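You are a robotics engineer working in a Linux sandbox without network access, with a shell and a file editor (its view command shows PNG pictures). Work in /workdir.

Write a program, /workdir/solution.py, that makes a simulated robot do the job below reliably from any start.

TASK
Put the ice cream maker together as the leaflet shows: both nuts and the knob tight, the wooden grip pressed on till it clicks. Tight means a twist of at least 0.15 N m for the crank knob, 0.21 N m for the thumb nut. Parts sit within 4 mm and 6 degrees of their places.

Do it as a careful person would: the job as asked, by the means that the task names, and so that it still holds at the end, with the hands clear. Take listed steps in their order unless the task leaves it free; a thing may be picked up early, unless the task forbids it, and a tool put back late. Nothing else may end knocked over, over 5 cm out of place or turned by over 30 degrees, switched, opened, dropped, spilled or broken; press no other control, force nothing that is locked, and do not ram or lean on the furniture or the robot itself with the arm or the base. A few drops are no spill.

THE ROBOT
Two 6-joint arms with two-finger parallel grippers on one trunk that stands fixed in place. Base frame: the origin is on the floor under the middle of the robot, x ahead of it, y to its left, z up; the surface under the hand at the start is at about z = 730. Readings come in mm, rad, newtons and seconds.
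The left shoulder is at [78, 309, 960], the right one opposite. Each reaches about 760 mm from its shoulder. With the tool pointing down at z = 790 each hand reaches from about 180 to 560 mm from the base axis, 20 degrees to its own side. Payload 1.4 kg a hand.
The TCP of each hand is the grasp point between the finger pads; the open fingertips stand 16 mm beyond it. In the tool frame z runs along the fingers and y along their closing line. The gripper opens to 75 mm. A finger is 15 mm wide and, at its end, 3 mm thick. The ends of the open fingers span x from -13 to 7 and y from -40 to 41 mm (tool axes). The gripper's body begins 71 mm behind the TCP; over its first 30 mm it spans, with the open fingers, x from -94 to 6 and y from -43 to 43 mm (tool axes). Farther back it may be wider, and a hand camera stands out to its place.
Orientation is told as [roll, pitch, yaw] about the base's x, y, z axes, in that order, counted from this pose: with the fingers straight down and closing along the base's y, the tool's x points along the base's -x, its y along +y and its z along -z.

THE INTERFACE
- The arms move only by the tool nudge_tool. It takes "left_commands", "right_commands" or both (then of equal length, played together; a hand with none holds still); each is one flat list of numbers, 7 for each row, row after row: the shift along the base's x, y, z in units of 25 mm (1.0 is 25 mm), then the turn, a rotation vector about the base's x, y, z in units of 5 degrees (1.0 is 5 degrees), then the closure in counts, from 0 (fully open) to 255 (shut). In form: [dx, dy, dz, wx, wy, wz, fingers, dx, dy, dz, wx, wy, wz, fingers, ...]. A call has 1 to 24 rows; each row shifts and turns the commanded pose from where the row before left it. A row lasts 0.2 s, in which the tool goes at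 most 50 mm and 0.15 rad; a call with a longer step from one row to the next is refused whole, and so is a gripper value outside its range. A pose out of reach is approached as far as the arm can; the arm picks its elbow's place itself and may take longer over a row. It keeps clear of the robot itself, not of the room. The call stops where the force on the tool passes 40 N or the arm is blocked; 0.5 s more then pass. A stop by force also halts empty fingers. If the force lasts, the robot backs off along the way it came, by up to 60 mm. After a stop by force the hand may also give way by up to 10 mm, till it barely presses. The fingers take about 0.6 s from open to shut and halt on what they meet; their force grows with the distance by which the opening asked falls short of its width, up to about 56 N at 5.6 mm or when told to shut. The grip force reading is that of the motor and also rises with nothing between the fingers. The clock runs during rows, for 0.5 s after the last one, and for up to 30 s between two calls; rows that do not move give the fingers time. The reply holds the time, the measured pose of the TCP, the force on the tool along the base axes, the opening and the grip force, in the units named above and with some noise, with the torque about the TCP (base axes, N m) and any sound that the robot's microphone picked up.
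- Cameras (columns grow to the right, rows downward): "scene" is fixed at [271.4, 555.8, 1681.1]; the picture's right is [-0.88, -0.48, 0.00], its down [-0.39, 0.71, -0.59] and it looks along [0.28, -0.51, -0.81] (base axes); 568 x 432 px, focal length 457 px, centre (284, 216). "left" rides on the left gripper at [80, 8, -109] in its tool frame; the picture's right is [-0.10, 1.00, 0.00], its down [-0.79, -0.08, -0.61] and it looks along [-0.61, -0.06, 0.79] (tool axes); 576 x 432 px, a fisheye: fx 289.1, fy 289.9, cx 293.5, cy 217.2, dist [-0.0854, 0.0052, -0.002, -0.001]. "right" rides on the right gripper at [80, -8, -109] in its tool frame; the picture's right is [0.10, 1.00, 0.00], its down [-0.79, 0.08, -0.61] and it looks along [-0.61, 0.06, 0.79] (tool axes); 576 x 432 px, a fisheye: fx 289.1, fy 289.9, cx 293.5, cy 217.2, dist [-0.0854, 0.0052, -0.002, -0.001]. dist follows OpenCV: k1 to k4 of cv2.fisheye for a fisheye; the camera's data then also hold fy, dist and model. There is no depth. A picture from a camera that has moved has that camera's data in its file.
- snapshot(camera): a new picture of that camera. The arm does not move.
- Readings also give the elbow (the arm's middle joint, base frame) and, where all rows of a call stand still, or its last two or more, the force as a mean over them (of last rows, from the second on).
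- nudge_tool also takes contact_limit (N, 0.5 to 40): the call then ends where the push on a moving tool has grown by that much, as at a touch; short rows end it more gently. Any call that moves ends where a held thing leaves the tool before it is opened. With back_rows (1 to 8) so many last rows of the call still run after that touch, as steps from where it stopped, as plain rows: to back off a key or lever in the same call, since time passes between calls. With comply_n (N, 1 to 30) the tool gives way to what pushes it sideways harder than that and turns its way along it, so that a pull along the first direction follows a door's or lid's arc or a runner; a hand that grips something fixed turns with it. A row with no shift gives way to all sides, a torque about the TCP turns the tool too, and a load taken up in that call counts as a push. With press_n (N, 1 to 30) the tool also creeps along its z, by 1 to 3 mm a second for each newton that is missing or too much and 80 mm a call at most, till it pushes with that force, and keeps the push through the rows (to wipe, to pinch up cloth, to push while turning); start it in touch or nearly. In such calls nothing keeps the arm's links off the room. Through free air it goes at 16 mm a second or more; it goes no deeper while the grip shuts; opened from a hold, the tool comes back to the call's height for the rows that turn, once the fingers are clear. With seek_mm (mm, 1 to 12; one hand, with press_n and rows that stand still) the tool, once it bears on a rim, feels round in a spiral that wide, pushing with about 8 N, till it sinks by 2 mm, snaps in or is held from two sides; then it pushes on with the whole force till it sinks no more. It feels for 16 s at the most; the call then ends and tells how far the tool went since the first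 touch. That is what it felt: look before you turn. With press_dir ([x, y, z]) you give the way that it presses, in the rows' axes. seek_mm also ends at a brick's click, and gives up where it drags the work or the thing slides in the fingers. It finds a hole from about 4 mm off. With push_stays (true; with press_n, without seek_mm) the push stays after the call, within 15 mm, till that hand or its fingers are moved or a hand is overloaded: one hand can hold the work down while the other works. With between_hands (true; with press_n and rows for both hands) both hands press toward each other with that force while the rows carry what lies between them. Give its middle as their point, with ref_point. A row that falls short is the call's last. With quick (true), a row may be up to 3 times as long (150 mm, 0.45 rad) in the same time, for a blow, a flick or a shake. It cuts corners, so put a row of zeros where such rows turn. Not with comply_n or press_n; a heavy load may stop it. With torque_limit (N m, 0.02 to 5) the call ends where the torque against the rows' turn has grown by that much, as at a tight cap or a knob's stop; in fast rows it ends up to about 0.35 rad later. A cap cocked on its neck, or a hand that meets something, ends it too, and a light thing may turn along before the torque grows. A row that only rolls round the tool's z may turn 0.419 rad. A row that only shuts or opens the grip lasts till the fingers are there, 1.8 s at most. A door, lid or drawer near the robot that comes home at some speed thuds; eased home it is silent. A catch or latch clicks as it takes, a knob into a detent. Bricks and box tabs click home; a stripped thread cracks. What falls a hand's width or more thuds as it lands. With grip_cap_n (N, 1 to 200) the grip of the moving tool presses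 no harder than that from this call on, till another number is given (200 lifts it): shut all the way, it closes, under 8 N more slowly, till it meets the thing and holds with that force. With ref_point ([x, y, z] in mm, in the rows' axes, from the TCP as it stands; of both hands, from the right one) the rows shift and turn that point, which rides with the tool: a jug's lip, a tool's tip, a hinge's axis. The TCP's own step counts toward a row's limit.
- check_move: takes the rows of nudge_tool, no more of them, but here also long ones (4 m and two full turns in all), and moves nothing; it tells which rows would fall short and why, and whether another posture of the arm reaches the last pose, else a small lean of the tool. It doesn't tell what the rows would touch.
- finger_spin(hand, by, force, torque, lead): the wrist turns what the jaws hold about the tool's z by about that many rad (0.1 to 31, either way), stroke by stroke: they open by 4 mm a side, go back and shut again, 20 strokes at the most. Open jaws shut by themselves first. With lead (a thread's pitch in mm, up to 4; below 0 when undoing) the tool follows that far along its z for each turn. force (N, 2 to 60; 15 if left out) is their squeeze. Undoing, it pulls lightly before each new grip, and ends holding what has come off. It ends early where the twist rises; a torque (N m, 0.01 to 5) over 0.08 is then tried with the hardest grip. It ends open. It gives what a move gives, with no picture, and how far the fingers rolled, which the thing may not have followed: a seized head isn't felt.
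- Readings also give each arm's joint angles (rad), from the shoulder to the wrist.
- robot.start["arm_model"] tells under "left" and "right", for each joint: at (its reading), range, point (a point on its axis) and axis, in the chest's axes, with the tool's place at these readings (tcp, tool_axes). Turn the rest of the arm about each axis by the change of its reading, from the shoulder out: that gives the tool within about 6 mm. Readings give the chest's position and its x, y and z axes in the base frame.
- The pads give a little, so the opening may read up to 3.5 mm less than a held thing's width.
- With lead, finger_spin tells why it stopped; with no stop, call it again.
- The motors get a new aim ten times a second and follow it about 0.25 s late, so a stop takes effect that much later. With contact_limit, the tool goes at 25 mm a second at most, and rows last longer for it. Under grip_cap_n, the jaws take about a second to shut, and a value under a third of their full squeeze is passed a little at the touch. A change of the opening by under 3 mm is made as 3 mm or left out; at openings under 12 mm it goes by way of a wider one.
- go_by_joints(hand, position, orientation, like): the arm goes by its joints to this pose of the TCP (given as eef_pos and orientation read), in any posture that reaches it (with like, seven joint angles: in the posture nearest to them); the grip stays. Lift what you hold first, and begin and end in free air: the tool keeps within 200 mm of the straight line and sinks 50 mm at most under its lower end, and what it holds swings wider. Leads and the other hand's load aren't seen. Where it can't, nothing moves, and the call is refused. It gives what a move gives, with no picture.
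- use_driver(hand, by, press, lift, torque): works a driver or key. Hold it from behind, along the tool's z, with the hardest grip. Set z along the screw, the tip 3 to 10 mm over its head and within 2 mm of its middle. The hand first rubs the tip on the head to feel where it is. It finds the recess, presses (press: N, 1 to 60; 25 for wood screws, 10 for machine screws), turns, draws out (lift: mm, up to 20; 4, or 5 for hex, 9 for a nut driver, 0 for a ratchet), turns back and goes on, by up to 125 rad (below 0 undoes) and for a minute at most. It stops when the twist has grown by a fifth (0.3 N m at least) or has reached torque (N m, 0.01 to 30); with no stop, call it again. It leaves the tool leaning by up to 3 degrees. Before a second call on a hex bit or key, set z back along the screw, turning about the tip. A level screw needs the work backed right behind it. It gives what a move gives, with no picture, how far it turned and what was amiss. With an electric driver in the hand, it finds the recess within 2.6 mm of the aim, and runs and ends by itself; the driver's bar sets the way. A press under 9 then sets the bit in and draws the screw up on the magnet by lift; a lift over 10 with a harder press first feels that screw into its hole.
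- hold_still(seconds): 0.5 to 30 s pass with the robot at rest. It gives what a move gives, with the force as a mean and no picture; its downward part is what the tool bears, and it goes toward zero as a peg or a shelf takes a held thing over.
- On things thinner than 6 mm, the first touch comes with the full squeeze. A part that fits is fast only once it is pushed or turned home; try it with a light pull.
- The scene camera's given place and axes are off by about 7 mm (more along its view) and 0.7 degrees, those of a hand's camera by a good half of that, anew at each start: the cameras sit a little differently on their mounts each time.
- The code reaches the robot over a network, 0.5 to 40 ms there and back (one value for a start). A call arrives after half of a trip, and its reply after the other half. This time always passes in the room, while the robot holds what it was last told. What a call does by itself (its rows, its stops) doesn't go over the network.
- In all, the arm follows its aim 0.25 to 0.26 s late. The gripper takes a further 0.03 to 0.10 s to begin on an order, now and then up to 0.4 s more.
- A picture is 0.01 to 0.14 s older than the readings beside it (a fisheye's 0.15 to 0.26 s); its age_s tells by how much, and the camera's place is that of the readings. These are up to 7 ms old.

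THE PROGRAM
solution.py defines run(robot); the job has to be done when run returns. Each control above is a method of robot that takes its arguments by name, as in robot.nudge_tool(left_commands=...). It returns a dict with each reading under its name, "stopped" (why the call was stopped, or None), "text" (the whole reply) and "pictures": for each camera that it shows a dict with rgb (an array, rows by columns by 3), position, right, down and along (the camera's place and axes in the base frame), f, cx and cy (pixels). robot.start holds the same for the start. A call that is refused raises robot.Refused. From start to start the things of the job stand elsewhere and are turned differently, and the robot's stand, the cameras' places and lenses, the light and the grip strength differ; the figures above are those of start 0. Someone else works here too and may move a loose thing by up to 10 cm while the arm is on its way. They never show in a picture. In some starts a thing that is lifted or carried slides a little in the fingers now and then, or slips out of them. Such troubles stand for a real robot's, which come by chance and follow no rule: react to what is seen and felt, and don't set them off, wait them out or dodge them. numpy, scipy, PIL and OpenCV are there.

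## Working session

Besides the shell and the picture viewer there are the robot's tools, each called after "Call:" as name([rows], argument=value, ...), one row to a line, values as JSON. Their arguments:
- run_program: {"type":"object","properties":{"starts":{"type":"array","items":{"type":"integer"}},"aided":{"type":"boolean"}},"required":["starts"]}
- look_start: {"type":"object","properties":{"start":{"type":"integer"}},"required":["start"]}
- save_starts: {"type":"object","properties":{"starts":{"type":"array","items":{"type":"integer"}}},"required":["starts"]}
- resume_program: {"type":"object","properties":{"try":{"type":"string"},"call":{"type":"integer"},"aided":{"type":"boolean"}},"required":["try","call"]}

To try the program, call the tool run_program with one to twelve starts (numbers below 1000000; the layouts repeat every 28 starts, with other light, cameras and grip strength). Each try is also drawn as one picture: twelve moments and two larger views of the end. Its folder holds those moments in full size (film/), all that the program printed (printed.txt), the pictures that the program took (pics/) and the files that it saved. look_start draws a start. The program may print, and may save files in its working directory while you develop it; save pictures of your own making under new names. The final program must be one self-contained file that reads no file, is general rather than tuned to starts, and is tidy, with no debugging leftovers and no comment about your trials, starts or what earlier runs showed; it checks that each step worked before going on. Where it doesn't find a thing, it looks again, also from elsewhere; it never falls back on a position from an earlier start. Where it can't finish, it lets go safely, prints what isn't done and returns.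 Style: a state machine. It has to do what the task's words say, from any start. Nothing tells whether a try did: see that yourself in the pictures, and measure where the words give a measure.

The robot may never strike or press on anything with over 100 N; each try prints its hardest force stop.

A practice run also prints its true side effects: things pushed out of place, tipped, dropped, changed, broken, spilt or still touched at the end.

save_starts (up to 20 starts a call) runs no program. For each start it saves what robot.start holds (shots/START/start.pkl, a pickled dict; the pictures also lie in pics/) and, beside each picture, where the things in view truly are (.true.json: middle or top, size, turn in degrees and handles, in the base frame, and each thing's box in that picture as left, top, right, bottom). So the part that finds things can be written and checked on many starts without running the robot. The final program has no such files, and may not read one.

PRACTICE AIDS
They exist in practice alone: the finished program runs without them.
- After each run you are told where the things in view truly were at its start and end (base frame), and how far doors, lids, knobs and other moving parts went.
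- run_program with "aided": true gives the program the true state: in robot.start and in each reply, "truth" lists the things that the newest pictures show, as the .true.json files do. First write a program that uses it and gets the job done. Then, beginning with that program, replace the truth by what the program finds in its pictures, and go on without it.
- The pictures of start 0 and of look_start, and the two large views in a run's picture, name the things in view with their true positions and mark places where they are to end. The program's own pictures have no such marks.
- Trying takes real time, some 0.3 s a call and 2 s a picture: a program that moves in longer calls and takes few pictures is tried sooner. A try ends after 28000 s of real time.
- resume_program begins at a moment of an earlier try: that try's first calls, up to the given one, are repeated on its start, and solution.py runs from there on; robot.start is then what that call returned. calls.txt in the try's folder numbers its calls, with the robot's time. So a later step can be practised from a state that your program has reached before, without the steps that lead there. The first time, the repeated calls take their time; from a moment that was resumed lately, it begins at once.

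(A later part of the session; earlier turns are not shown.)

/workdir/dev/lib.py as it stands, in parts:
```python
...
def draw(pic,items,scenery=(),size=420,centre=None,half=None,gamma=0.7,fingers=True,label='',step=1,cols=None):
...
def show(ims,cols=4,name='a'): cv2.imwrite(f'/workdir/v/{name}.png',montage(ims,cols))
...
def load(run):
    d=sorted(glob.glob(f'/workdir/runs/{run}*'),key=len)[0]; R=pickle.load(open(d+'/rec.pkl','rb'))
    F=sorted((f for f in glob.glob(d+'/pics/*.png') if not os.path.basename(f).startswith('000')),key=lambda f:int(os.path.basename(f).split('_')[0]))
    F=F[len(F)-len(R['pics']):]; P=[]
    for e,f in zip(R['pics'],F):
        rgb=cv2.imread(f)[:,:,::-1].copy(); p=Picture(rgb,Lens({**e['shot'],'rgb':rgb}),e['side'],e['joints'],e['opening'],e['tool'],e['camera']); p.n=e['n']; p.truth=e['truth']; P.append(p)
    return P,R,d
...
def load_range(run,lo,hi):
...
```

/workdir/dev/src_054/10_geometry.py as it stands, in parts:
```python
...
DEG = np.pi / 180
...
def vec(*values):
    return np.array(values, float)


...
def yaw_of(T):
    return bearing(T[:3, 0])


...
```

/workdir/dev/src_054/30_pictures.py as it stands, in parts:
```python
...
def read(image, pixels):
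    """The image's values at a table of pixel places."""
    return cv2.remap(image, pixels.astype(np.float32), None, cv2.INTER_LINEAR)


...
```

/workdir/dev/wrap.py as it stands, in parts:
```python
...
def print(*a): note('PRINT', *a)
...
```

View /workdir/runs/055_start47/film.png

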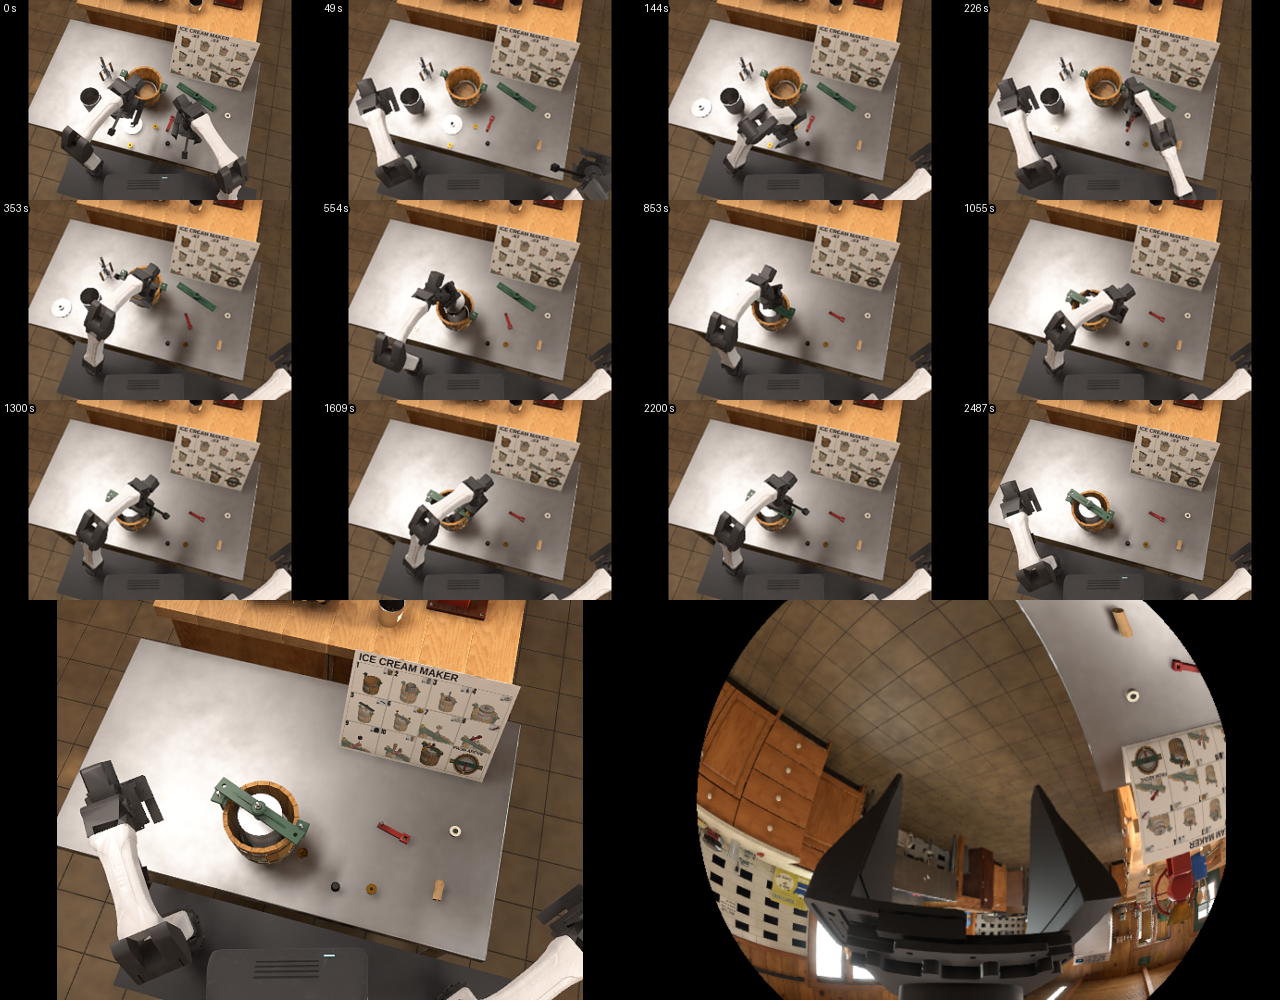

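```bash
cd /workdir && sed -n 140,200p runs/055_start47/notes.txt | cut -c1-170; cat dev/m.py | head -30
```

```text
[545 807s] FETCH top frame left lean 20 [447. 418.] -> [385. 211.]
[548 811s]   see top frame 0.71/522 [ 1.2  0.  -1.2] [-0.1  0.  -0. ] 
[555 820s]   see top frame 0.65/485 [-0.5 -0.3  0.3] [-0.7  0.2  0.7] 
[556 821s] INSERT
[560 831s]   see top frame 0.73/483 [0. 0. 0.] [-0.2 -0.4 -0. ] 
[560 831s]   see tub 0.11/156 0.44/128 [-6.2 19.4  0.4] [ 0.3  0.1 -0.2] 
[560 831s]   see dasher 0.32/67 0.33/70 [0.3 0.1 0.1] [0.  0.  6.5] NONE
[565 836s]   see top frame 0.72/484 [-0.  0.  0.] [-0. -0. -0.] 
[565 836s]   see tub 0.48/134 0.51/127 [-0.6  1.4 -0.3] [ 0.3  0.1 -0. ] 
[565 836s]   see dasher 0.24/10 0.33/9 [0.2 0.2 0. ] [-0.1  0.1 -0.4] NONE
[577 851s]  lower from 62.7 to -0.5 (0.0) in 11 [-0.4  0. ] [ 0.1  0.1 -0.1]
[581 856s] CHECK
[583 857s]   see tub 0.47/126 0.52/131 [-0.6  1.  -0.4] [ 0.1  0.3 -0.2] 
[583 857s]   see top frame 0.71/484 [-0.7  0.6  0.3] [ 0.1 -0.3  0.3] 
[584 858s] PLAN
[584 858s]    truth top frame [  0.   0. 181.] yaw 168.00 tilt 0
[584 858s] FETCH thumb nut left lean 0 [260. 399.] -> [351. 124.]
[587 865s]   see thumb nut 0.65/97 [-0.6  0.5 -0.7] [-0.  0. -0.] 
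[595 875s]   see thumb nut 0.61/100 [0.4 0.5 0.2] [-0.3  0.1  0.1] 
[596 876s] INSERT
[600 887s]   see thumb nut 0.62/100 [-0.1 -0.   0.1] [-0. -0.  0.] 
[600 887s]   see tub 0.47/145 0.47/145 [ 0.6 -0.9  0.6] [-0.  -0.2  0.1] 
[604 890s]   see thumb nut 0.60/100 [-0.  -0.2  0.3] [0.1 0.  0. ] 
[604 890s]   see tub 0.46/115 0.47/115 [0.2 0.2 0.2] [-0.  -0.1  0.1] 
[610 898s]  lower from 13.1 to 5.0 (8.6) in 2 [-1.8  2.4] [0.2 0.4 0.4]
[613 900s]   see thumb nut 0.57/101 [-0.  -0.1  0.2] [ 0.  0. -0.] 
[613 900s]   see tub 0.42/110 0.43/108 [-0.4  1.1  0.3] [0.1 0.1 0.1] 
[617 905s]  lower from 14.5 to 3.2 (8.2) in 2 [-0.4  0.5] [0.2 0.5 0. ]
[619 914s]   roll -69 at -68 h 8.2 Tz 0.04 [-3.1  1.   0.5] w 26.50 
[622 922s]   roll 111 at 110 h 8.2 Tz -0.04 [-1.5 -0.8  1.1] w 26.50 
[625 924s]   see thumb nut 0.62/103 [-0.1 -0.2  0.3] [-0.2  0.  -0. ] 
[625 924s]   see tub 0.48/106 0.48/106 [ 0.4 -1.1 -0.2] [-0.1 -0.1  0. ] 
[628 927s]  lower from 8.3 to 4.8 (8.2) in 1 [-0.2  1.2] [ 1.   0.2 -0.2]
[630 936s]   roll -69 at -68 h 8.2 Tz 0.03 [-2.9  3.1 -0.8] w 26.50 
[633 944s]   roll 111 at 110 h 8.2 Tz -0.03 [-2.1 -2.   0.9] w 26.50 
[636 946s]   see thumb nut 0.64/100 [ 0.  -0.1  0.2] [-0.2  0.1  0. ] 
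[636 946s]   see tub 0.43/102 0.43/101 [ 0.6 -0.1  0. ] [-0.1 -0.1  0. ] 
[639 950s]  lower from 10.4 to 4.0 (8.2) in 2 [-2.4  0.4] [ 0.1  0.5 -0.4]
[641 959s]   roll -69 at -69 h 8.2 Tz 0.01 [-2.   3.1  0.3] w 26.50 
[644 966s]   roll 111 at 110 h 8.2 Tz 0.00 [-2.3 -2.4  0.1] w 26.50 
[647 968s]   see thumb nut 0.63/101 [-0.1 -0.1  0.2] [-0.1  0.   0. ] 
[647 968s]   see tub 0.48/104 0.48/104 [-0.3  0.  -0. ] [-0.  -0.   0.1] 
[651 973s]  lower from 9.4 to 4.0 (8.2) in 2 [-1.6  1.1] [ 0.3  0.5 -0.1]
[653 982s]   roll -69 at -68 h 8.2 Tz 0.00 [-3.2  1.3  0.6] w 26.50 
[656 990s]   roll 111 at 110 h 8.2 Tz -0.01 [-1.  -3.2  0.6] w 26.50 
[659 992s]   see thumb nut 0.61/103 [-0.1 -0.1  0.1] [-0.1  0.1 -0. ] 
[659 992s]   see tub 0.44/104 0.43/104 [0.7 0.3 0.1] [ 0.  -0.1 -0.1] 
[662 996s]  lower from 8.8 to 7.3 (8.2) in 1 [0.4 2.3] [ 0.8 -0.2  0.2]
[664 1005s]   roll -69 at -68 h 8.2 Tz 0.03 [-2.2  2.9 -2.4] w 26.50 
[667 1012s]   roll 111 at 111 h 8.2 Tz -0.06 [-2.3 -2.4  0.3] w 26.50 
[670 1014s]   see thumb nut 0.61/103 [ 0.1 -0.   0.1] [-0.2  0.1  0. ] 
[670 1014s]   see tub 0.43/106 0.43/106 [-0.6 -0.4 -0.1] [0.  0.1 0.1] 
[675 1020s]  lower from 11.8 to 3.8 (8.2) in 2 [-1.8  1.2] [0.3 0.5 0.2]
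[677 1029s]   roll -69 at -67 h 8.2 Tz 0.03 [-2.9  4.8  0.8] w 26.50 
[680 1036s]   roll 111 at 111 h 8.2 Tz -0.02 [-2.6 -1.5  0.1] w 26.50 
[683 1038s]   see thumb nut 0.61/103 [-0.  -0.1  0.2] [-0.3  0.  -0. ] 
[683 1038s]   see tub 0.44/104 0.45/106 [ 0.1  0.4 -0.1] [ 0.1  0.  -0. ] 
[688 1044s]  lower from 9.4 to 4.4 (8.2) in 2 [-1.1  1.4] [ 0.2  0.2 -0.2]
[690 1053s]   roll -69 at -69 h 8.2 Tz 0.02 [2.  5.4 0.6] w 26.50 
[693 1061s]   roll 111 at 110 h 8.2 Tz -0.02 [-2.2 -1.6  0.6] w 26.50 
[696 1063s]   see thumb nut 0.52/104 0.53/101 [0.  0.1 0. ] [0. 0. 0.] 
"""m.py run [from call] [to call] [-r keep rolls] [-t keep tub sightings]: compact notes"""
import sys,re,glob
a=[x for x in sys.argv[1:] if not x.startswith('-')]; d=sorted(glob.glob(f'/workdir/runs/{a[0]}*'),key=len)[0]
lo=int(a[1]) if len(a)>1 else 0; hi=int(a[2]) if len(a)>2 else 1e9; rolls=[]
def flush():
    global rolls
    if len(rolls)>5 and '-r' not in sys.argv: print(rolls[0]); print(f'   ..{len(rolls)-4} rolls'); print(*rolls[-3:],sep='\n')
    elif rolls: print(*rolls,sep='\n')
    rolls=[]
for l in open(d+'/notes.txt'):
    m=re.match(r'\[(\d+) \d+s\](.*)',l)
    if not m: print(l.rstrip()[:200]); continue
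    n=int(m[1]); t=re.sub(r'\s+',' ',m[2]).replace('[ ','[').replace(' ]',']').strip()
    t=re.sub(r'-?0\.(?=[ \]])','0',t).replace('the commanded pose is now the measured one','').replace('thumb nut','nut')
    if not lo<=n<=hi: continue
    if '-s' in sys.argv and t.startswith(('see','lower','roll','RELEASE','PLAN','INSERT','PUT_DOWN','SCREW','RECOVER','CHECK')) and 'NONE' not in t: continue
    if t.startswith('see tub') and 'NONE' not in t and '-t' not in sys.argv: continue
    if t.startswith('roll'): rolls.append(f'{n} {t}'); continue
    flush(); print(n,t[:170])
flush()
```

```bash
cd /workdir && python3 dev/m.py 055_start47 150 590 -t | cut -c1-130 | head -120; grep -n "def load_range" -A22 dev/lib.py
```

```text
151 at fetch:2539 take:2059 close_on:1985
151 PRINT Setback: the fingers have not closed on the crank.
151 RECOVER
157 PLAN
157 FETCH crank right lean 0 [420 25.] -> [400 -80]
160 see crank 0.45/254 0.50/250 [0 -0.6 -0.1] [-0.1 0.1 0]
166 at fetch:2539 take:2059 close_on:1985
166 PRINT Setback: the fingers have not closed on the crank.
166 RECOVER
172 PLAN
172 FETCH crank right lean 0 [421. 25.] -> [400 -80]
175 see crank 0.46/254 0.49/254 [0.8 0.3 -0.1] [0 0.1 -0.1]
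181 at fetch:2539 take:2059 close_on:1985
181 PRINT Setback: the fingers have not closed on the crank.
181 RECOVER
187 PLAN
187 FETCH crank right lean 0 [421. 25.] -> [400 -80]
190 see crank 0.44/251 0.48/254 [-1.4 -1.1 0.3] [-0.1 0.1 0]
196 at fetch:2539 take:2059 close_on:1985
196 PRINT Setback: the fingers have not closed on the crank.
196 RECOVER
202 PLAN
203 FETCH crank left lean 0 [420 24.] -> [400 -80]
206 see crank 0.49/252 0.51/262 [3.8 -3.6 -0.4] [0 0.2 -0.2]
213 see crank 0.56/345 [-2.1 0.5 0.4] [0.7 2.3 -0.6]
214 PUT_DOWN
218 see crank 0.58/347 [0.1 0.1 0] [0.2 -0.1 0]
222 lower from 8.4 to 4.9 (-2.0) in 2 [2.3 -1.2] [-0.4 -0.5 0]
228 see crank 0.55/254 [-2.2 -1.8 2.8] [0 0 0.7]
229 PLAN
229 DRAG tub left lean 4 [437. 212.] -> [293. 233.]
232 see tub 0.67/354 [1.2 1.8 1.] [0.2 -0.1 0.9]
238 see tub 0.69/266 [-1.3 -1.6 0.6] [0.3 0.2 -2.8]
241 see tub 0.70/272 [-0.6 1.1 -0.1] [0.3 0.2 0.1]
244 see tub 0.68/268 [-0.7 1.1 0] [0.3 0.2 0.2]
247 see tub 0.67/272 [-1.2 1.2 -0.5] [0.3 0.2 0.2]
253 see tub 0.68/367 [1.2 0.4 0.8] [0.3 -0.1 -0.1]
254 PLAN
254 FETCH can left lean 20 [378. 396.] -> [360 168.]
257 see can 0.67/465 [0.6 0.6 1.4] [0 -0.2 0]
263 see can 0.69/417 [1.4 2.7 0.7] [1.5 0.2 -0.9]
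264 INSERT
267 see can 0.70/420 [0.3 0.3 0.8] [0.1 -0.4 0.2]
267 see tub 0.61/246 [0.9 1.5 -0.2] [0.1 -0.1 0.1]
271 see can 0.69/422 [0 0 0.1] [0 0 0]
271 see tub 0.57/247 [1. 1.1 0.2] [0.1 -0.2 0.1]
300 lower from 144.2 to -0.5 (0.0) in 25 [-1. 0.6] [0.1 0.1 0.1]
304 CHECK
306 see tub 0.64/299 [-0.6 -1.4 -0.2] [0 -0.1 0]
306 see can 0.69/435 [-0.9 1.2 0.2] [0 -0.2 0]
307 PLAN
307 truth cream can [-0.7 -1.2 11.5] yaw 46.00 tilt 0
307 FETCH dasher left lean 30 [571. 439.] -> [383. 211.]
310 see dasher 0.63/314 [0.4 0.8 -0.9] [0 -0.1 -0.1]
318 see dasher 0.64/426 [0.8 -0.2 1.5] [-0.1 -0.3 -0.1]
319 INSERT
322 see dasher 0.48/433 0.48/437 [-0.4 0.3 0.4] [0 -0.1 -0.2]
322 see tub 0.63/160 [0.5 -0.8 -0.3] [-0.1 -0.1 -0.1]
325 see dasher 0.46/437 0.47/434 [0.2 0.1 0.1] [0 -0.1 0]
325 see tub 0.63/170 [-0.2 -1.1 0] [-0.2 0 -0.1]
352 lower from 144.9 to -0.5 (0.0) in 23 [-0.3 -0.4] [0.1 -0.1 -0.1]
356 CHECK
358 see tub 0.71/285 [-0.3 0.4 -0.2] [0 -0.1 0.1]
358 see dasher 0.45/283 0.45/281 [0.6 -0.1 0.9] [-0.1 -0.7 -0.1]
359 PLAN
359 truth dasher [0 0 16.] yaw 225.00 tilt 0
359 FETCH lid left lean 40 [315. 615.] -> [380 215.]
362 see lid 0.75/435 [-0.5 0.4 -1.2] [-0.2 -0.1 0]
369 see lid 0.65/401 [-0.2 0.2 -0.2] [0 0.1 -0.2]
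370 INSERT
374 see lid 0.58/401 [-0.1 0 0] [-0.2 0.1 0.1]
374 see tub 0.59/180 [0.3 0.1 0.3] [0 -0.1 0.1]
374 see dasher 0.47/140 0.47/144 [0 -0.1 0] [-0.5 0.1 0]
378 see lid 0.61/401 [0 -0.1 0] [-0.1 0 0]
378 see tub 0.62/194 [0.1 -0.5 -0.1] [-0.1 0 -0.1]
378 see dasher 0.47/159 0.48/162 [0 0 0] [0 0 0.1]
394 lower from 95.1 to 3.4 (3.3) in 14 [0.2 0.4] [0 0.1 -0.1]
398 CHECK
400 see tub 0.62/122 [-0.1 0.1 -0.3] [0.1 -0.1 0]
400 see lid 0.66/243 [-0.2 0.4 0.6] [-0.3 0.2 0]
401 PLAN
401 truth can lid [-0.7 -1.2 149.] yaw 211.00 tilt 0
402 FETCH top frame right lean 30 [577. -80] -> [456. 57.]
405 see top frame 0.63/429 [-0.7 2.3 -0.1] [0 -0.1 0.2]
414 see top frame 0.54/365 0.55/364 [0.2 0.5 0.8] [-0.1 -0.5 -0.1]
415 PUT_DOWN
418 see top frame 0.49/363 0.49/363 [-0.1 0 0] [-0.1 0 0]
423 lower from 8.2 to 1.2 (-2.0) in 3 [0.5 1.6] [0.4 -0.2 0]
429 see top frame 0.54/431 0.55/431 [-0.5 0.7 1.5] [0 -0.1 0.1]
430 PLAN
431 FETCH top frame left lean 10 [461. 64.] -> [385. 210]
435 see top frame 0.75/534 [1.5 -4.8 -1.1] [0.1 -0.1 -0.1]
442 see top frame 0.23/412 0.24/423 [-3.8 -8.4 1.1] [0.1 0.2 -0.1] NONE
442 at fetch:2539 take:2067 check_hold:1992
442 PRINT Setback: the top frame has slid in the fingers.
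443 RECOVER
446 PLAN
446 PUT_DOWN
450 see top frame 0.08/419 0.20/413 [7.6 1. 1.9] [0 1. 0.5] NONE
459 lower from 40.8 to -0.4 (-2.0) in 9 [0.8 -0.9] [0 -0.2 0]
465 see top frame 0.20/531 0.20/538 [9. -0.1 1.2] [0.1 0.2 1.3] NONE
465 at put_down:2543 put_down:2103 see_loose:1809
465 PRINT Setback: the top frame is not where it was.
466 RECOVER
468 PLAN
468 SEARCH
529 PRINT lost top frame (array([449., 420., 744.]), 0) true ([461.0, 419.0, 744.0], 0)
530 PLAN
530 INSPECT
543 PRINT lost crank (array([470., -105., 748.]), 0) true ([476.0, -105.0, 748.0], 0) ([291.0, 10.0, 739.0], 0)
544 PLAN
545 FETCH top frame left lean 20 [447. 418.] -> [385. 211.]
548 see top frame 0.71/522 [1.2 0 -1.2] [-0.1 0 0]
555 see top frame 0.65/485 [-0.5 -0.3 0.3] [-0.7 0.2 0.7]
556 INSERT
560 see top frame 0.73/483 [0 0 0] [-0.2 -0.4 0]
560 see tub 0.11/156 0.44/128 [-6.2 19.4 0.4] [0.3 0.1 -0.2]
560 see dasher 0.32/67 0.33/70 [0.3 0.1 0.1] [0 0 6.5] NONE
565 see top frame 0.72/484 [0 0 0] [0 0 0]
565 see tub 0.48/134 0.51/127 [-0.6 1.4 -0.3] [0.3 0.1 0]
173:def load_range(run,lo,hi):
174-    d=sorted(glob.glob(f'/workdir/runs/{run}*'),key=len)[0]; R=pickle.load(open(d+'/rec.pkl','rb'))
175-    F=sorted((f for f in glob.glob(d+'/pics/*.png') if not os.path.basename(f).startswith('000')),key=lambda f:int(os.path.basename(f).split('_')[0]))
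176-    F=F[len(F)-len(R['pics']):]; P=[]
177-    for e,f in zip(R['pics'],F):
178-        if not lo<=e['n']<=hi: continue
179-        rgb=cv2.imread(f)[:,:,::-1].copy(); p=Picture(rgb,Lens({**e['shot'],'rgb':rgb}),e['side'],e['joints'],e['opening'],e['tool'],e['camera']); p.n=e['n']; p.truth=e['truth']; p.e=e; P.append(p)
180-    return P
```

```bash
cd /workdir && cat > dev/tr.py <<'EOF'
"""tr.py run lo hi name...: truth against belief per picture"""
exec(open('dev/lib.py').read())
run,lo,hi=sys.argv[1],int(sys.argv[2]),int(sys.argv[3]); d=sorted(glob.glob(f'/workdir/runs/{run}*'),key=len)[0]; R=pickle.load(open(d+'/rec.pkl','rb'))
last={}
for e in R['pics']:
    if not lo<=e['n']<=hi: continue
    out=[]
    for nm in sys.argv[4:]:
        t=[(t['centre'],t['yaw'],t.get('tilt')) for t in e['truth'] or [] if t['name'].endswith(nm)]
        b=[(p[3][:3,3].round().tolist(),round(yaw_of(p[3])/DEG)) for p in e['parts'] if p[0].endswith(nm)]
        if t and t!=last.get(nm): out+=[nm,t,'bel',b]; last[nm]=t
    if out: print(e['n'],e['side'],*out)
EOF
python3 dev/tr.py 055_start47 0 600 tub; python3 dev/tr.py 055_start47 0 600 frame;  python3 dev/tr.py 055_start47 0 600 crank; python3 dev/m.py 055_start47 0 151 -t | cut -c1-130
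```

```text
4 1 tub [([534.0, 202.0, 830.0], -96.0, 0)] bel []
160 -1 tub [([534.0, 202.0, 831.0], -95.0, 0)] bel [([525.0, 204.0, 730.0], 84)]
206 1 tub [([535.0, 203.0, 831.0], -95.0, 0)] bel [([525.0, 204.0, 730.0], 84)]
238 1 tub [([500.0, 204.0, 831.0], -100.0, 0)] bel [([490.0, 209.0, 731.0], 84)]
241 1 tub [([465.0, 206.0, 831.0], -101.0, 0)] bel [([454.0, 209.0, 731.0], 79)]
244 1 tub [([430.0, 207.0, 831.0], -103.0, 0)] bel [([418.0, 209.0, 731.0], 77)]
247 1 tub [([396.0, 208.0, 831.0], -105.0, 0)] bel [([385.0, 209.0, 731.0], 75)]
450 1 tub [([388.0, 226.0, 830.0], -91.0, 0)] bel [([386.0, 208.0, 731.0], 75)]
560 1 tub [([389.0, 227.0, 830.0], -93.0, 0)] bel [([386.0, 208.0, 731.0], 75)]
4 1 frame [([588.0, -79.0, 744.0], 68.0, 0)] bel []
414 -1 frame [([585.0, -79.0, 780.0], 68.0, 1)] bel [([576.0, -73.0, 768.0], 68)]
418 -1 frame [([468.0, 54.0, 781.0], 30.0, 1)] bel [([459.0, 59.0, 769.0], 31)]
429 -1 frame [([471.0, 56.0, 744.0], 30.0, 0)] bel [([461.0, 62.0, 730.0], 30)]
442 1 frame [([466.0, 48.0, 784.0], 66.0, 0)] bel [([462.0, 58.0, 772.0], 30)]
450 1 frame [([458.0, 413.0, 784.0], -174.0, 2)] bel [([438.0, 413.0, 771.0], 150)]
465 1 frame [([461.0, 419.0, 744.0], -174.0, 0)] bel [([441.0, 419.0, 730.0], 150)]
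555 1 frame [([461.0, 419.0, 786.0], -173.0, 0)] bel [([452.0, 421.0, 773.0], 6)]
560 1 frame [([399.0, 211.0, 1007.0], 76.0, 0)] bel [([389.0, 212.0, 995.0], -104)]
565 1 frame [([388.0, 227.0, 989.0], 75.0, 0)] bel [([378.0, 229.0, 976.0], -105)]
583 1 frame [([389.0, 227.0, 925.0], 75.0, 0)] bel [([380.0, 227.0, 912.0], -105)]
4 1 crank [([397.0, 24.0, 748.0], 173.0, 0)] bel []
213 1 crank [([397.0, 25.0, 794.0], 172.0, 1)] bel [([424.0, 21.0, 779.0], 173)]
218 1 crank [([441.0, -58.0, 802.0], 31.0, 2)] bel [([405.0, -76.0, 789.0], 31)]
228 1 crank [([438.0, -66.0, 748.0], 30.0, 0)] bel [([402.0, -81.0, 730.0], 30)]
442 1 crank [([476.0, -105.0, 748.0], 75.0, 0)] bel [([400.0, -83.0, 733.0], 31)]
0 SURVEY
63 PLAN
64 FETCH lid left lean 20 [327. 218.] -> [318. 618.]
67 see lid 0.62/417 [0.1 -1.3 -0.1] [0.1 -0.2 0]
73 see lid 0.64/437 [0.5 0.3 -0.4] [-0.2 0 -0.3]
74 PUT_DOWN
78 see lid 0.68/438 [0 -0.1 0] [0 0.2 0.1]
82 lower from 7.7 to -0.6 (-2.0) in 3 [0.1 0] [0.1 0.1 0]
88 see lid 0.65/427 [0.4 -0.3 0.2] [-0.1 -0.2 0]
89 PLAN
89 FETCH nut left lean 20 [223. 195.] -> [262. 397.]
92 see nut 0.79/80 [0.2 -0.8 -0.4] [0 0 0]
99 see nut 0.56/112 [0.3 -0.4 1.] [-1.7 -0.9 -0.2]
100 PUT_DOWN
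103 see nut 0.56/113 [0 0 0.3] [-0.2 0 0]
108 lower from 7.4 to -0.0 (-2.0) in 3 [0.3 -0.3] [0.1 0 -0.3]
114 see nut 0.78/81 [0 -0.6 -0.7] [0 0 0]
115 PLAN
115 FETCH nut left lean 0 [351. 98.] -> [300 -80]
118 see nut 0.70/96 [1.6 -1. -0.7] [0 0 0]
124 see nut 0.62/102 [0.3 -0.2 0.3] [-0.8 -0.6 0]
125 PUT_DOWN
128 see nut 0.66/102 [0 0 0.1] [0.1 0.1 0]
134 lower from 5.6 to -0.3 (-2.0) in 2 [-0.2 -0.8] [-0.2 -0.2 0]
140 see nut 0.71/103 [0.6 -1.2 1.] [0 0 0]
141 PLAN
142 FETCH crank right lean 0 [422. 23.] -> [400 -80]
145 see crank 0.46/249 0.49/248 [-1.5 2.5 0.6] [0 0.1 0.3]
151 at fetch:2539 take:2059 close_on:1985
151 PRINT Setback: the fingers have not closed on the crank.
151 RECOVER
```

```bash
cd /workdir && cat > /tmp/v1.py <<'EOF'
exec(open('dev/lib.py').read())
shapes={s.name:s for s in globals().values() if isinstance(s,Shape)}
P=load_range('055_start47',140,570); ims=[]
for p in P:
    if p.n in (145,160,435,442,450,560):
        f=p.e['fits'][-1] if p.n!=560 else [x for x in p.e['fits'] if x[0]=='tub'][-1]
        ims.append(draw(p,[(shapes[f[0]].mesh,f[2])],size=520,centre=vec(288,216),half=240,label=str(p.n)))
show(ims,3)
EOF
python3 /tmp/v1.py; python3 - <<'EOF'
import pickle,numpy as np
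R=pickle.load(open('/workdir/runs/055_start47/rec.pkl','rb'))
for n,name,kw,e in R['log']:
    if 146<=n<=153: print(n,name,e.get('right_eef_pos'),e.get('right_gripper_width'),e.get('right_ft_force'))
    if 432<=n<=444: print(n,name,e.get('left_eef_pos'),e.get('left_gripper_width'),e.get('left_ft_force'),e.get('heard'))
EOF
```

```text
146 nudge_tool [429.7, 26.1, 793.6] 51.0 [0.4, 0.8, 1.4]
147 nudge_tool [439.0, 34.8, 767.8] 51.0 [4.5, 2.4, 2.1]
148 nudge_tool [437.9, 33.7, 766.6] 51.0 [-6.0, -3.2, 2.1]
149 nudge_tool [438.7, 33.7, 766.3] 51.0 [1.6, -1.1, 2.3]
150 nudge_tool [438.1, 33.9, 765.8] 51.0 [-3.4, -3.6, 3.0]
151 nudge_tool [438.1, 34.0, 765.9] 0.0 [-2.9, -2.2, 2.8]
152 nudge_tool [438.1, 34.0, 765.9] 0.0 [-2.4, -2.5, 3.1]
153 nudge_tool [440.7, 34.4, 768.3] 0.0 [-3.3, -2.0, 1.0]
432 nudge_tool [471.0, 61.3, 898.7] 75.0 [3.4, -1.9, 0.6] None
433 nudge_tool [471.7, 59.3, 818.0] 75.0 [1.6, -0.7, 0.9] None
434 hold_still [471.3, 59.4, 817.6] 75.0 [1.0, -0.6, 1.1] None
435 snapshot None None None None
436 nudge_tool [467.7, 54.5, 791.3] 64.0 [-1.1, 0.8, 1.1] None
437 nudge_tool [470.3, 52.3, 761.7] 64.0 [-0.2, 0.2, 0.7] None
438 nudge_tool [468.7, 51.9, 757.2] 64.0 [-0.3, -0.7, -0.3] None
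439 nudge_tool [467.3, 51.9, 755.4] 35.8 [1.2, -0.5, -0.3] None
440 nudge_tool [467.7, 52.9, 796.9] 35.8 [-0.5, 0.7, -3.9] None
441 hold_still [467.9, 52.8, 796.8] 35.8 [-1.0, -0.2, -4.1] None
442 snapshot None None None None
443 hold_still [468.1, 52.3, 797.6] 35.8 [0.5, 0.1, -4.1] None
444 nudge_tool [468.1, 52.6, 797.9] 35.8 [-2.6, 1.2, -3.2] None
```

View /workdir/v/a.png

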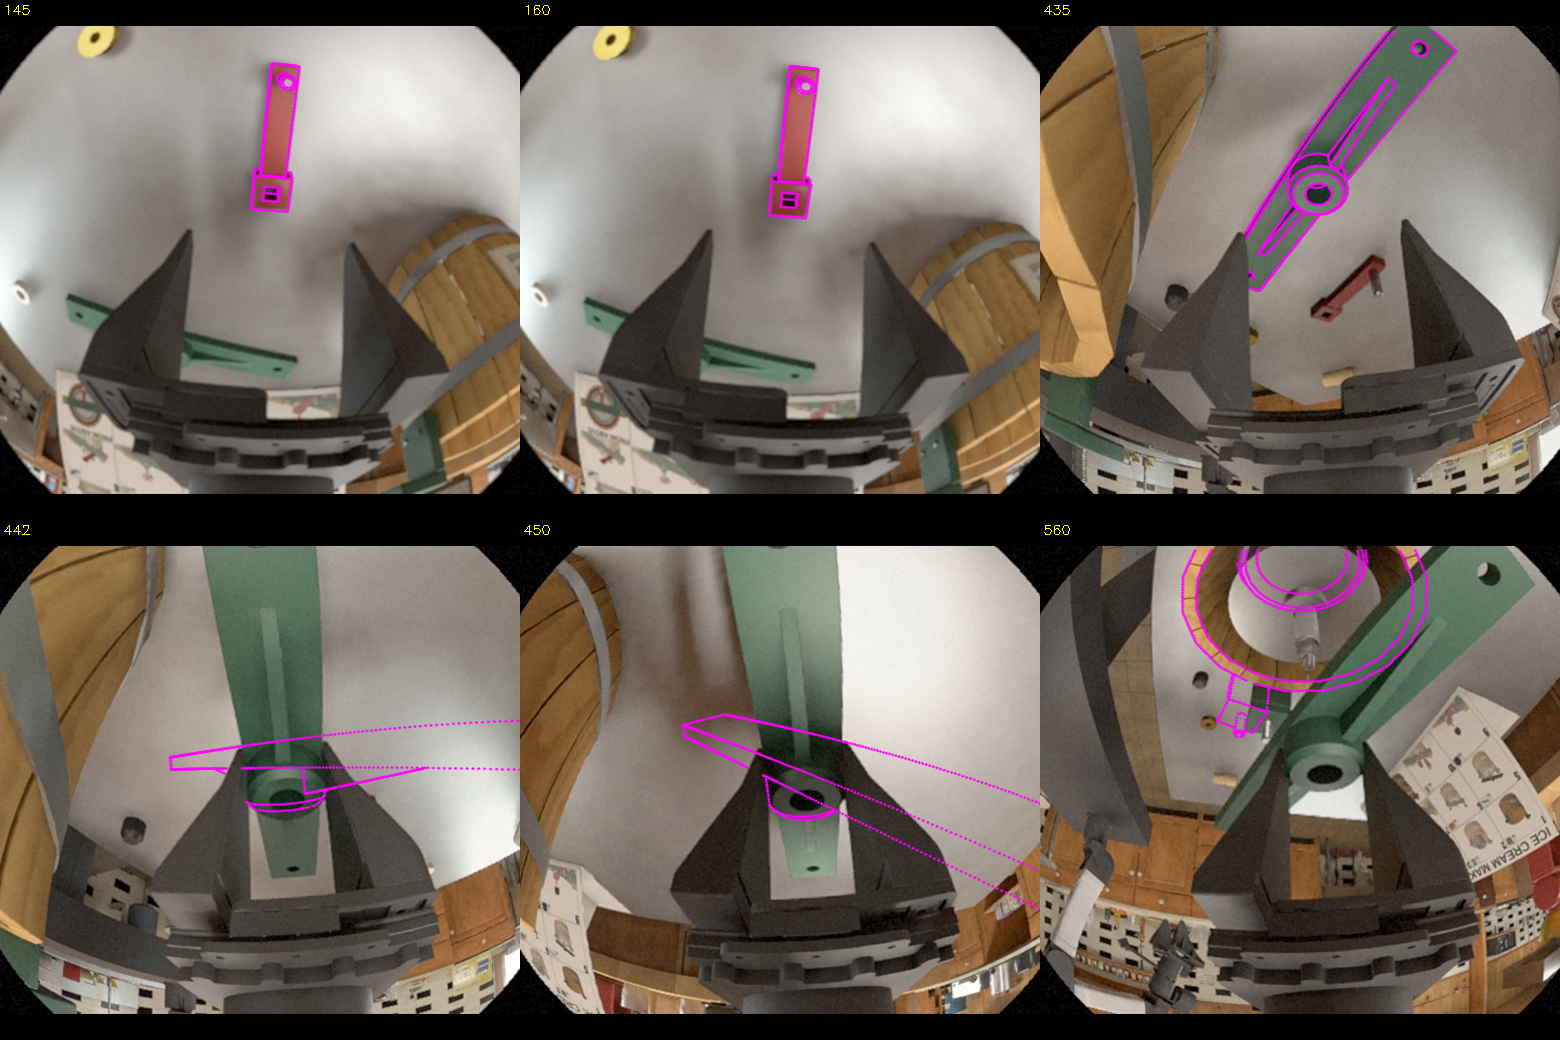

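```bash
cd /workdir && grep -n "def world_at" -A25 dev/lib.py; cat dev/src/25_shapes.py; ls runs/055_start47/state_* | sed 's/.*state_//' | sort -n | head -60 | tr '\n' ' '
```

```text
125:def world_at(run,n):
126-    d=sorted(glob.glob(f'/workdir/runs/{run}*'),key=len)[0]; R=pickle.load(open(d+'/rec.pkl','rb'))
127-    e=[l[3] for l in R['log'] if l[0]<=n and 'left_eef_pos' in l[3]][-1]
128-    w=World(Rig(_Rb(e))); g=dict(globals()); src=open('/workdir/dev/wrap.py').read(); g['_pickle']=pickle
129-    exec(src[src.index('def restore'):src.index('def _wrap_state')],g); g['restore'](w,f'{d}/state_{n}.pkl'); return w
130-SH={s.name:s for s in list(globals().values()) if isinstance(s,Shape)}
131-def pic_at(run,n):
132-    P,R,d=load(run); k=[i for i,p in enumerate(P) if p.n>=n][0]; p=P[k]; p.e=R['pics'][k]; return p
133-def shot(run,n,names=None,over=True,**kw):
134-    """picture n with the fits made in it (or the believed poses of the named parts)"""
135-    p=pic_at(run,n); F={f[0]:f[2] for f in p.e['fits']}
136-    items=[(SH[a].mesh,T) for a,T in F.items() if not names or a in names]+[(SH[a].mesh,T) for a,_,_,T in p.e['parts'] if names and a in names and a not in F]
137-    if 'at' in kw:
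138-        nm,pt=kw.pop('at'); T=F.get(nm,[T for a,_,_,T in p.e['parts'] if a==nm][0]); kw['centre']=p.project(apply(T,pt))
139-    return draw(p,items if over else [],label=f'{n}',**kw)
140-def replay(run,side='left',aim0=None):
141-    """motor angles, aims (by summing the rows), wrench for each call"""
142-    d=sorted(glob.glob(f'/workdir/runs/{run}*'),key=len)[0]; R=pickle.load(open(d+'/rec.pkl','rb')); out=[]; s=SIDE[side]; C=None if aim0 is None else forward(s,aim0)
143-    for n,name,kw,e in R['log']:
144-        if 'left_eef_pos' not in e: continue
145-        a=Rig(_Rb(e)).arms[side=='right']
146-        if name=='nudge_tool' and side+'_commands' in kw and C is not None:
147-            for r in np.reshape(kw[side+'_commands'],(-1,7)): C=moved(C,r[:3]*25,r[3:6]*5*DEG)
148-        if C is None or e['stopped'] or 'press_n' in kw: C=forward(s,a.motors)
149-        out.append((n,name,a.motors,inverse_kinematics(s,C),np.r_[a.force,a.torque],e))
150-    return out


# ------------------------------------------------------------------ shapes

FINGER_SECTIONS = [(15.7, -5.8, 0, 2.85), (-10.7, -29.5, 0.9, 7.45),
                   (-49.2, -62, 3.25, 23.4), (-66, -90, 4, 23.5)]
PALM = Mesh(box((-94, 7), (-62, 62), (-80, -58)), box((-72, -14), (-30, 30), (-150, -80)))


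@lru_cache(None)
def fingers(opening):
    return Mesh(*[loft([rectangle((back, 6), side * (opening / 2 + vec(inner, outer)), z)
                        for z, back, inner, outer in FINGER_SECTIONS]) for side in (1, -1)])


def ring(*profile, **options):
    return lathe(*profile, hollow=True, **options)


def square(half, z):
    return rectangle((-half, half), (-half, half), z)


@dataclass(eq=False)
class Shape:
    """A kind of part, with its underside at z = 0.

    It looks the same after a turn by period, or after any turn if that is 0.
    It is searched for by its outline at the height level, and by its tint
    against the table: redness, blueness and brightness. On the table it lies
    in the pose rest, or after a fall at one of the pairs of tilt and roll in falls.
    """
    name: str
    mesh: Mesh
    period: float
    level: float
    tint: tuple
    rest: np.ndarray = field(default_factory=pose)
    falls: tuple = ()

    @cached_property
    def middle(self):
        return (self.mesh.vertices.min(0) + self.mesh.vertices.max(0)) / 2

    @cached_property
    def stances(self):
        """The shape in each of the ways that it can lie, the usual one first."""
        return [self, *[self.turned(rot_y(tilt * DEG) @ rot_z(roll * DEG)) for tilt, roll in self.falls]]

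    def turned(self, rotation):
        """The shape as it touches the table when so turned."""
        level = -((self.mesh.vertices - self.middle) @ rotation[2]).min()
        return replace(self, rest=pose(level * UP, rotation) @ pose(-self.middle), level=level,
                       period=self.period if rotation[2, 2] < -0.99 else 2 * np.pi)


STUD_X, CRANK_PIN_X = 108.0, 72.3

TUB = Shape("tub", Mesh(
    ring((85.1, 0), (95, 149.3), (83.2, 149.3), (73.8, 11.2), (73.8, 0), sides=18, phase=0),
    ring((66.4, 11.2), (66.4, 33.2), (61, 33.2), (51.1, 19), (51.1, 11.2), sides=24),
    lathe((74, 0), (74, 11), sides=18, phase=0),
    *around(2, loft([rectangle((93.6, x), (-17.35, 17.35), z)
                     for x, z in ((100.6, 128.4), (100.6, 171.7), (123.8, 171.7), (123.8, 180))]),
            lathe((4, 180), (4, 199.8), (2.8, 201), sides=16, x=STUD_X))), np.pi, 180, (-0.3, -0.15, -0.6))
CAN = Shape("can", Mesh(lathe((50, 0), (50, 145), (47.9, 145), (47.9, 2))), 0, 145, (0, 0, -0.5), falls=[(90, 0)])
DASHER = Shape("dasher", Mesh(
    lathe((9.6, 0), (9.6, 14.3), (6.8, 14.3), (6.8, 202.4), sides=20),
    loft([square(4.4, 202.4), square(4.4, 211.8), square(3.2, 215)]),
    lathe((2.7, 215), (2.7, 224), sides=12),
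    *around(4, box((6, 44.1), (-2.6, 2.6), (0, 5.3)), box((6, 44.1), (-2.6, 2.6), (105.2, 110.1))),
    *around(2, box((32.6, 44.1), (-2.55, 2.55), (5.3, 105.2)),
            box((-1.2, 1.2), (20.1, 29.85), (5.3, 105.2)))), np.pi, 110, (0, 0, -0.3),
    falls=[(90, 45), (90, -45)])
LID = Shape("lid", Mesh(ring((54, 0), (54, 11.8), (16, 11.8), (16, 28), (7.5, 28), (7.5, 0))),
            0, 13, (0, 0, 0))
FRAME = Shape("top frame", Mesh(
    ring((17.9, 9.4), (17.9, 24.5), (15, 27.7), (7.7, 27.7), (7.7, 9.4), sides=24),
    box((-123.9, 123.9), (-17.9, 17.9), (0, 9.4)),
    *around(2, loft([rectangle((17.5, x), (-2.8, 2.8), z) for x, z in ((80, 9.4), (17.6, 21.3))]),
            lathe((4.8, 9.3), (4.8, 9.5), sides=16, x=STUD_X))), np.pi, 9, (-0.35, -0.15, -0.6))
NUT = Shape("thumb nut", Mesh(ring((7.9, 0), (7.9, 5.2), (13.86, 5.2), (13.86, 14), (3.9, 14), (3.9, 0),
                                   sides=24)), 0, 13, (0.2, -0.7, -0.3), falls=[(90, 0), (179.9, 0)])
BUSHING = Shape("bushing", Mesh(ring((15.04, 0), (15.04, 8.9), (7.2, 8.9), (7.2, 0), sides=24)),
                0, 9, (0, -0.05, 0.3), falls=[(90, 0)])
CRANK = Shape("crank", Mesh(
    loft([square(11.45, 0), square(11.45, 11), square(4.8, 11), square(4.8, 0)], hollow=True),
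    box((11.45, 81.6), (-7.5, 7.5), (0, 8.7)),
    lathe((3.9, 8.7), (3.9, 34.2), (2.6, 35.5), sides=12, x=CRANK_PIN_X)), 2 * np.pi, 9, (0.65, 0, -0.8),
    falls=[(90, 86.8), (90, -86.8)])
KNOB = Shape("knob", Mesh(lathe((11.8, 0), (11.8, 14), (7.9, 19), sides=24)), 0, 13, (0, 0, -1.3),
             falls=[(90, 0), (128, 0), (179.9, 0)])
GRIP = Shape("wooden grip", Mesh(lathe((4.5, 28), (4.5, 0), (11, 0), (11, 28), (13, 40), (11, 49), (6.5, 52),
                                       sides=24)), 2 * np.pi, 13, (0.2, -0.3, -0.1),
             pose((-26, 0, 11), rot_y(87 * DEG)))
TABLE_TOP = Shape("table", Mesh(box((-347, 347), (-598, 598), (-1, 0))), np.pi, 0, (0, 0, 0))
63.pkl 64.pkl 74.pkl 89.pkl 100.pkl 115.pkl 125.pkl 141.pkl 142.pkl 151.pkl 157.pkl 166.pkl 172.pkl 181.pkl 187.pkl 196.pkl 202.pkl 203.pkl 214.pkl 229.pkl 254.pkl 264.pkl 304.pkl 307.pkl 319.pkl 356.pkl 359.pkl 370.pkl 398.pkl 401.pkl 402.pkl 415.pkl 430.pkl 431.pkl 443.pkl 446.pkl 466.pkl 468.pkl 530.pkl 544.pkl 545.pkl 556.pkl 581.pkl 584.pkl 596.pkl 871.pkl 876.pkl 878.pkl 895.pkl 927.pkl 932.pkl 934.pkl 946.pkl 950.pkl 964.pkl 974.pkl 1163.pkl 1168.pkl 1170.pkl 1183.pkl 
```

```bash
cd /workdir && cat dev/src/10_geometry.py | sed -n 1,243p
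```

```text
"""Puts the ice cream maker together as its leaflet shows.

The arms first calibrate themselves from the pictures of their hand cameras.
A state machine then fits one part after another. Each part is found in the
pictures, measured again in the fingers and checked in its place.

Units are mm, rad, N and s. A pose is a 4 x 4 matrix in the base frame.
"""
import itertools
from contextlib import suppress
from copy import copy
from dataclasses import dataclass, field, replace
from enum import Enum, auto
from functools import cached_property, lru_cache

import cv2
import numpy as np
from scipy import ndimage, sparse
from scipy.linalg import block_diag
from scipy.sparse.csgraph import connected_components, dijkstra
from scipy.spatial import cKDTree
from scipy.spatial.transform import Rotation

TABLE = 730.0
UP = np.array([0.0, 0.0, 1.0])
DEG = np.pi / 180


class Setback(Exception):
    """A step did not work out."""


# ---------------------------------------------------------------- geometry

def vec(*values):
    return np.array(values, float)


def length(v):
    return np.linalg.norm(v, axis=-1)


def unit(v):
    return v / np.maximum(length(v), 1e-9)[..., None]


def wrap(angle, period=2 * np.pi):
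    return (angle + period / 2) % period - period / 2


def heading(angle):
    return vec(np.cos(angle), np.sin(angle), 0)


def bearing(v):
    return np.arctan2(v[1], v[0])


def rot_x(a):
    c, s = np.cos(a), np.sin(a)
    return np.array([[1, 0, 0], [0, c, -s], [0, s, c]])


def rot_y(a):
    c, s = np.cos(a), np.sin(a)
    return np.array([[c, 0, s], [0, 1, 0], [-s, 0, c]])


def rot_z(a):
    c, s = np.cos(a), np.sin(a)
    return np.array([[c, -s, 0], [s, c, 0], [0, 0, 1]])


def rot(rotation_vector):
    return cv2.Rodrigues(np.array(rotation_vector, float))[0]


def rotation_vector(matrix):
    return Rotation.from_matrix(matrix).as_rotvec()


def skew(v):
    """The matrices of the cross product with v."""
    return np.cross(np.eye(3), v[..., None, :])


def pose(position=(0, 0, 0), rotation=np.eye(3)):
    T = np.eye(4)
    T[:3, :3], T[:3, 3] = rotation, position
    return T


def inverse(T):
    return pose(-T[:3, 3] @ T[:3, :3], T[:3, :3].T)


def apply(T, points):
    return np.asarray(points, float) @ T[:3, :3].T + T[:3, 3]


def moved(T, shift=(0, 0, 0), turn=(0, 0, 0)):
    """T shifted, and turned about its own origin, in the base's axes."""
    return pose(T[:3, 3] + shift, rot(turn) @ T[:3, :3])


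def raised(T, height):
    return moved(T, UP * height)


def spun(T, centre, angle):
    """T turned about the upright line through the centre."""
    return upright(centre, angle) @ pose(-centre) @ T


def turns(T, period):
    """The pose after each turn about its z by this period, or by small steps if that is 0."""
    return [T @ pose(rotation=rot_z(angle)) for angle in np.arange(0, 6.28, period or 15 * DEG)]


def between(a, b, share):
    shift, turn = difference(b, a)
    return moved(a, share * shift, share * turn)


def difference(goal, now):
    """The shift and the turn that bring the pose now to the goal."""
    return goal[:3, 3] - now[:3, 3], rotation_vector(goal[:3, :3] @ now[:3, :3].T)


def upright(position, yaw=0.0):
    return pose(position, rot_z(yaw))


def yaw_of(T):
    return bearing(T[:3, 0])


def levelled(T):
    return upright(T[:3, 3], yaw_of(T))


def tilt_of(T):
    return np.arccos(np.clip(T[2, 2], -1, 1))


def apart(a, b):
    """The level distance between two poses."""
    return length(a[:2, 3] - b[:2, 3])


FINGERS_DOWN = np.diag([-1.0, 1.0, -1.0])


def tool_axes(yaw, lean=0.0):
    """Fingers that point down and lean towards yaw, closing across it."""
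    return rot_z(yaw) @ rot_y(-lean) @ FINGERS_DOWN


# -------------------------------------------------------------- kinematics

JOINT_LOW = vec(-2.583, -1.536, 0.035, -1.536, 0.035, -2.059)
JOINT_HIGH = vec(3.019, 2.059, 2.62, 1.536, 3.107, 2.059)
UPPER_ARM, WRIST_LINK = 264.0, 74.0
FOREARM = vec(-60, 0, 245)
WRIST_TO_TCP = vec(44, 0, 166.3)


def arm_base(side):
    return vec(60, 300 * side, 960)


def body_gaps(points):
    """How far these points are from the robot's plate, its post and the feet of its arms."""
    x, y, z = points[:, 0], abs(points[:, 1]), points[:, 2]
    plate = length(np.maximum(np.column_stack([x - 160, y - 433, abs(z - 826) - 32]), 0))
    feet = np.hypot(np.maximum(np.hypot(x - 60, y - 300) - 64, 0), np.maximum(z - 1012, 0))
    return np.min([plate, feet, np.hypot(x + 63, y) - 50], 0)


def chain(side, q):
    """The tool's pose, a point on each joint's axis, and these axes."""
    base, turret = arm_base(side), rot_z(-side * q[0])
    shoulder = base + 20 * turret[:, 0]
    elbow = shoulder + UPPER_ARM * (turret @ rot_y(q[1]))[:, 2]
    wrist = elbow + turret @ rot_y(q[1] + q[2]) @ FOREARM
    link = turret @ rot_y(q[1] + q[2] + q[3])
    centre = wrist + WRIST_LINK * link[:, 2]
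    hand = link @ rot_x(-side * (q[4] - np.pi / 2)) @ rot_z(-side * q[5])
    points = np.array([base, shoulder, elbow, wrist, centre, centre])
    axes = np.array([-side * UP, *[turret[:, 1]] * 3, -side * link[:, 0], -side * hand[:, 2]])
    return pose(centre + hand @ WRIST_TO_TCP, hand), points, axes


def forward(side, q):
    return chain(side, q)[0]


def inverse_kinematics(side, T):
    """The joint angles with the elbow up, or None beyond the arm's length."""
    centre = apply(T, -WRIST_TO_TCP) - arm_base(side)
    azimuth = bearing(centre)
    hand = rot_z(-azimuth) @ T[:3, :3]
    pitch = np.arctan2(hand[0, 2], hand[2, 2]) % (2 * np.pi)
    swing = -np.arcsin(np.clip(hand[1, 2], -1, 1))
    roll = bearing((rot_x(-swing) @ rot_y(-pitch) @ hand)[:, 0])
    out = np.hypot(*centre[:2]) - 20 - WRIST_LINK * np.sin(pitch)
    up = centre[2] - WRIST_LINK * np.cos(pitch)
    fore = np.hypot(FOREARM[0], FOREARM[2])
    cosine = (out ** 2 + up ** 2 - UPPER_ARM ** 2 - fore ** 2) / (2 * UPPER_ARM * fore)
    if abs(cosine) > 1:
        return None
    bend = np.arccos(cosine)
    shoulder = np.arctan2(out, up) - np.arctan2(fore * np.sin(bend), UPPER_ARM + fore * cosine)
    elbow = bend + np.arctan2(-FOREARM[0], FOREARM[2])
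    return vec(-side * azimuth, shoulder, elbow, pitch - shoulder - elbow,
               np.pi / 2 - side * swing, -side * roll)


def jacobian(side, q, point):
    """The shift of a point on the hand, and its turn, for each joint."""
    _, points, axes = chain(side, q)
    return np.vstack([np.cross(axes, point - points).T, axes.T])


def sag(side, q, lag=np.zeros(6)):
    """How far the links stand from the motors by flex and by the gears' play."""
    T, points, axes = chain(side, q)
    centres = np.array([points[1], *(points[1:4] + points[2:5]) / 2, points[4],
                        apply(T, (-44, 0, -100))])
    weights = 9.81e-3 * vec(0, 1.2, 1.0, 0.4, 0.35, 0.7)
    carried = np.cumsum(weights[::-1])[::-1]
    lever = np.cumsum((weights[:, None] * centres)[::-1], 0)[::-1] - carried[:, None] * points
    torque = lever[:, 0] * axes[:, 1] - lever[:, 1] * axes[:, 0]
    loaded = np.tanh(torque / 0.05)
    return DEG * (vec(0, 0.04, 0, 0.37, 0.7, 0) * torque + vec(0, 0, 0, 0.15, 0.11, 0) * loaded
                  + vec(0.16, 0, 0, 0.14, 0.08, 0.07) * np.tanh(lag / 0.003) * (1 - loaded ** 2))


def nominal_mount(side):
    """The hand camera's pose in the tool frame: x right, y down, z along."""
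    along = unit(vec(-0.6082, -0.0597 * side, 0.7914))
    down = unit(np.cross(along, vec(-0.0976 * side, 0.9952, 0)))
    return pose((80.1, 7.85 * side, -109.3), np.column_stack([np.cross(down, along), down, along]))
```

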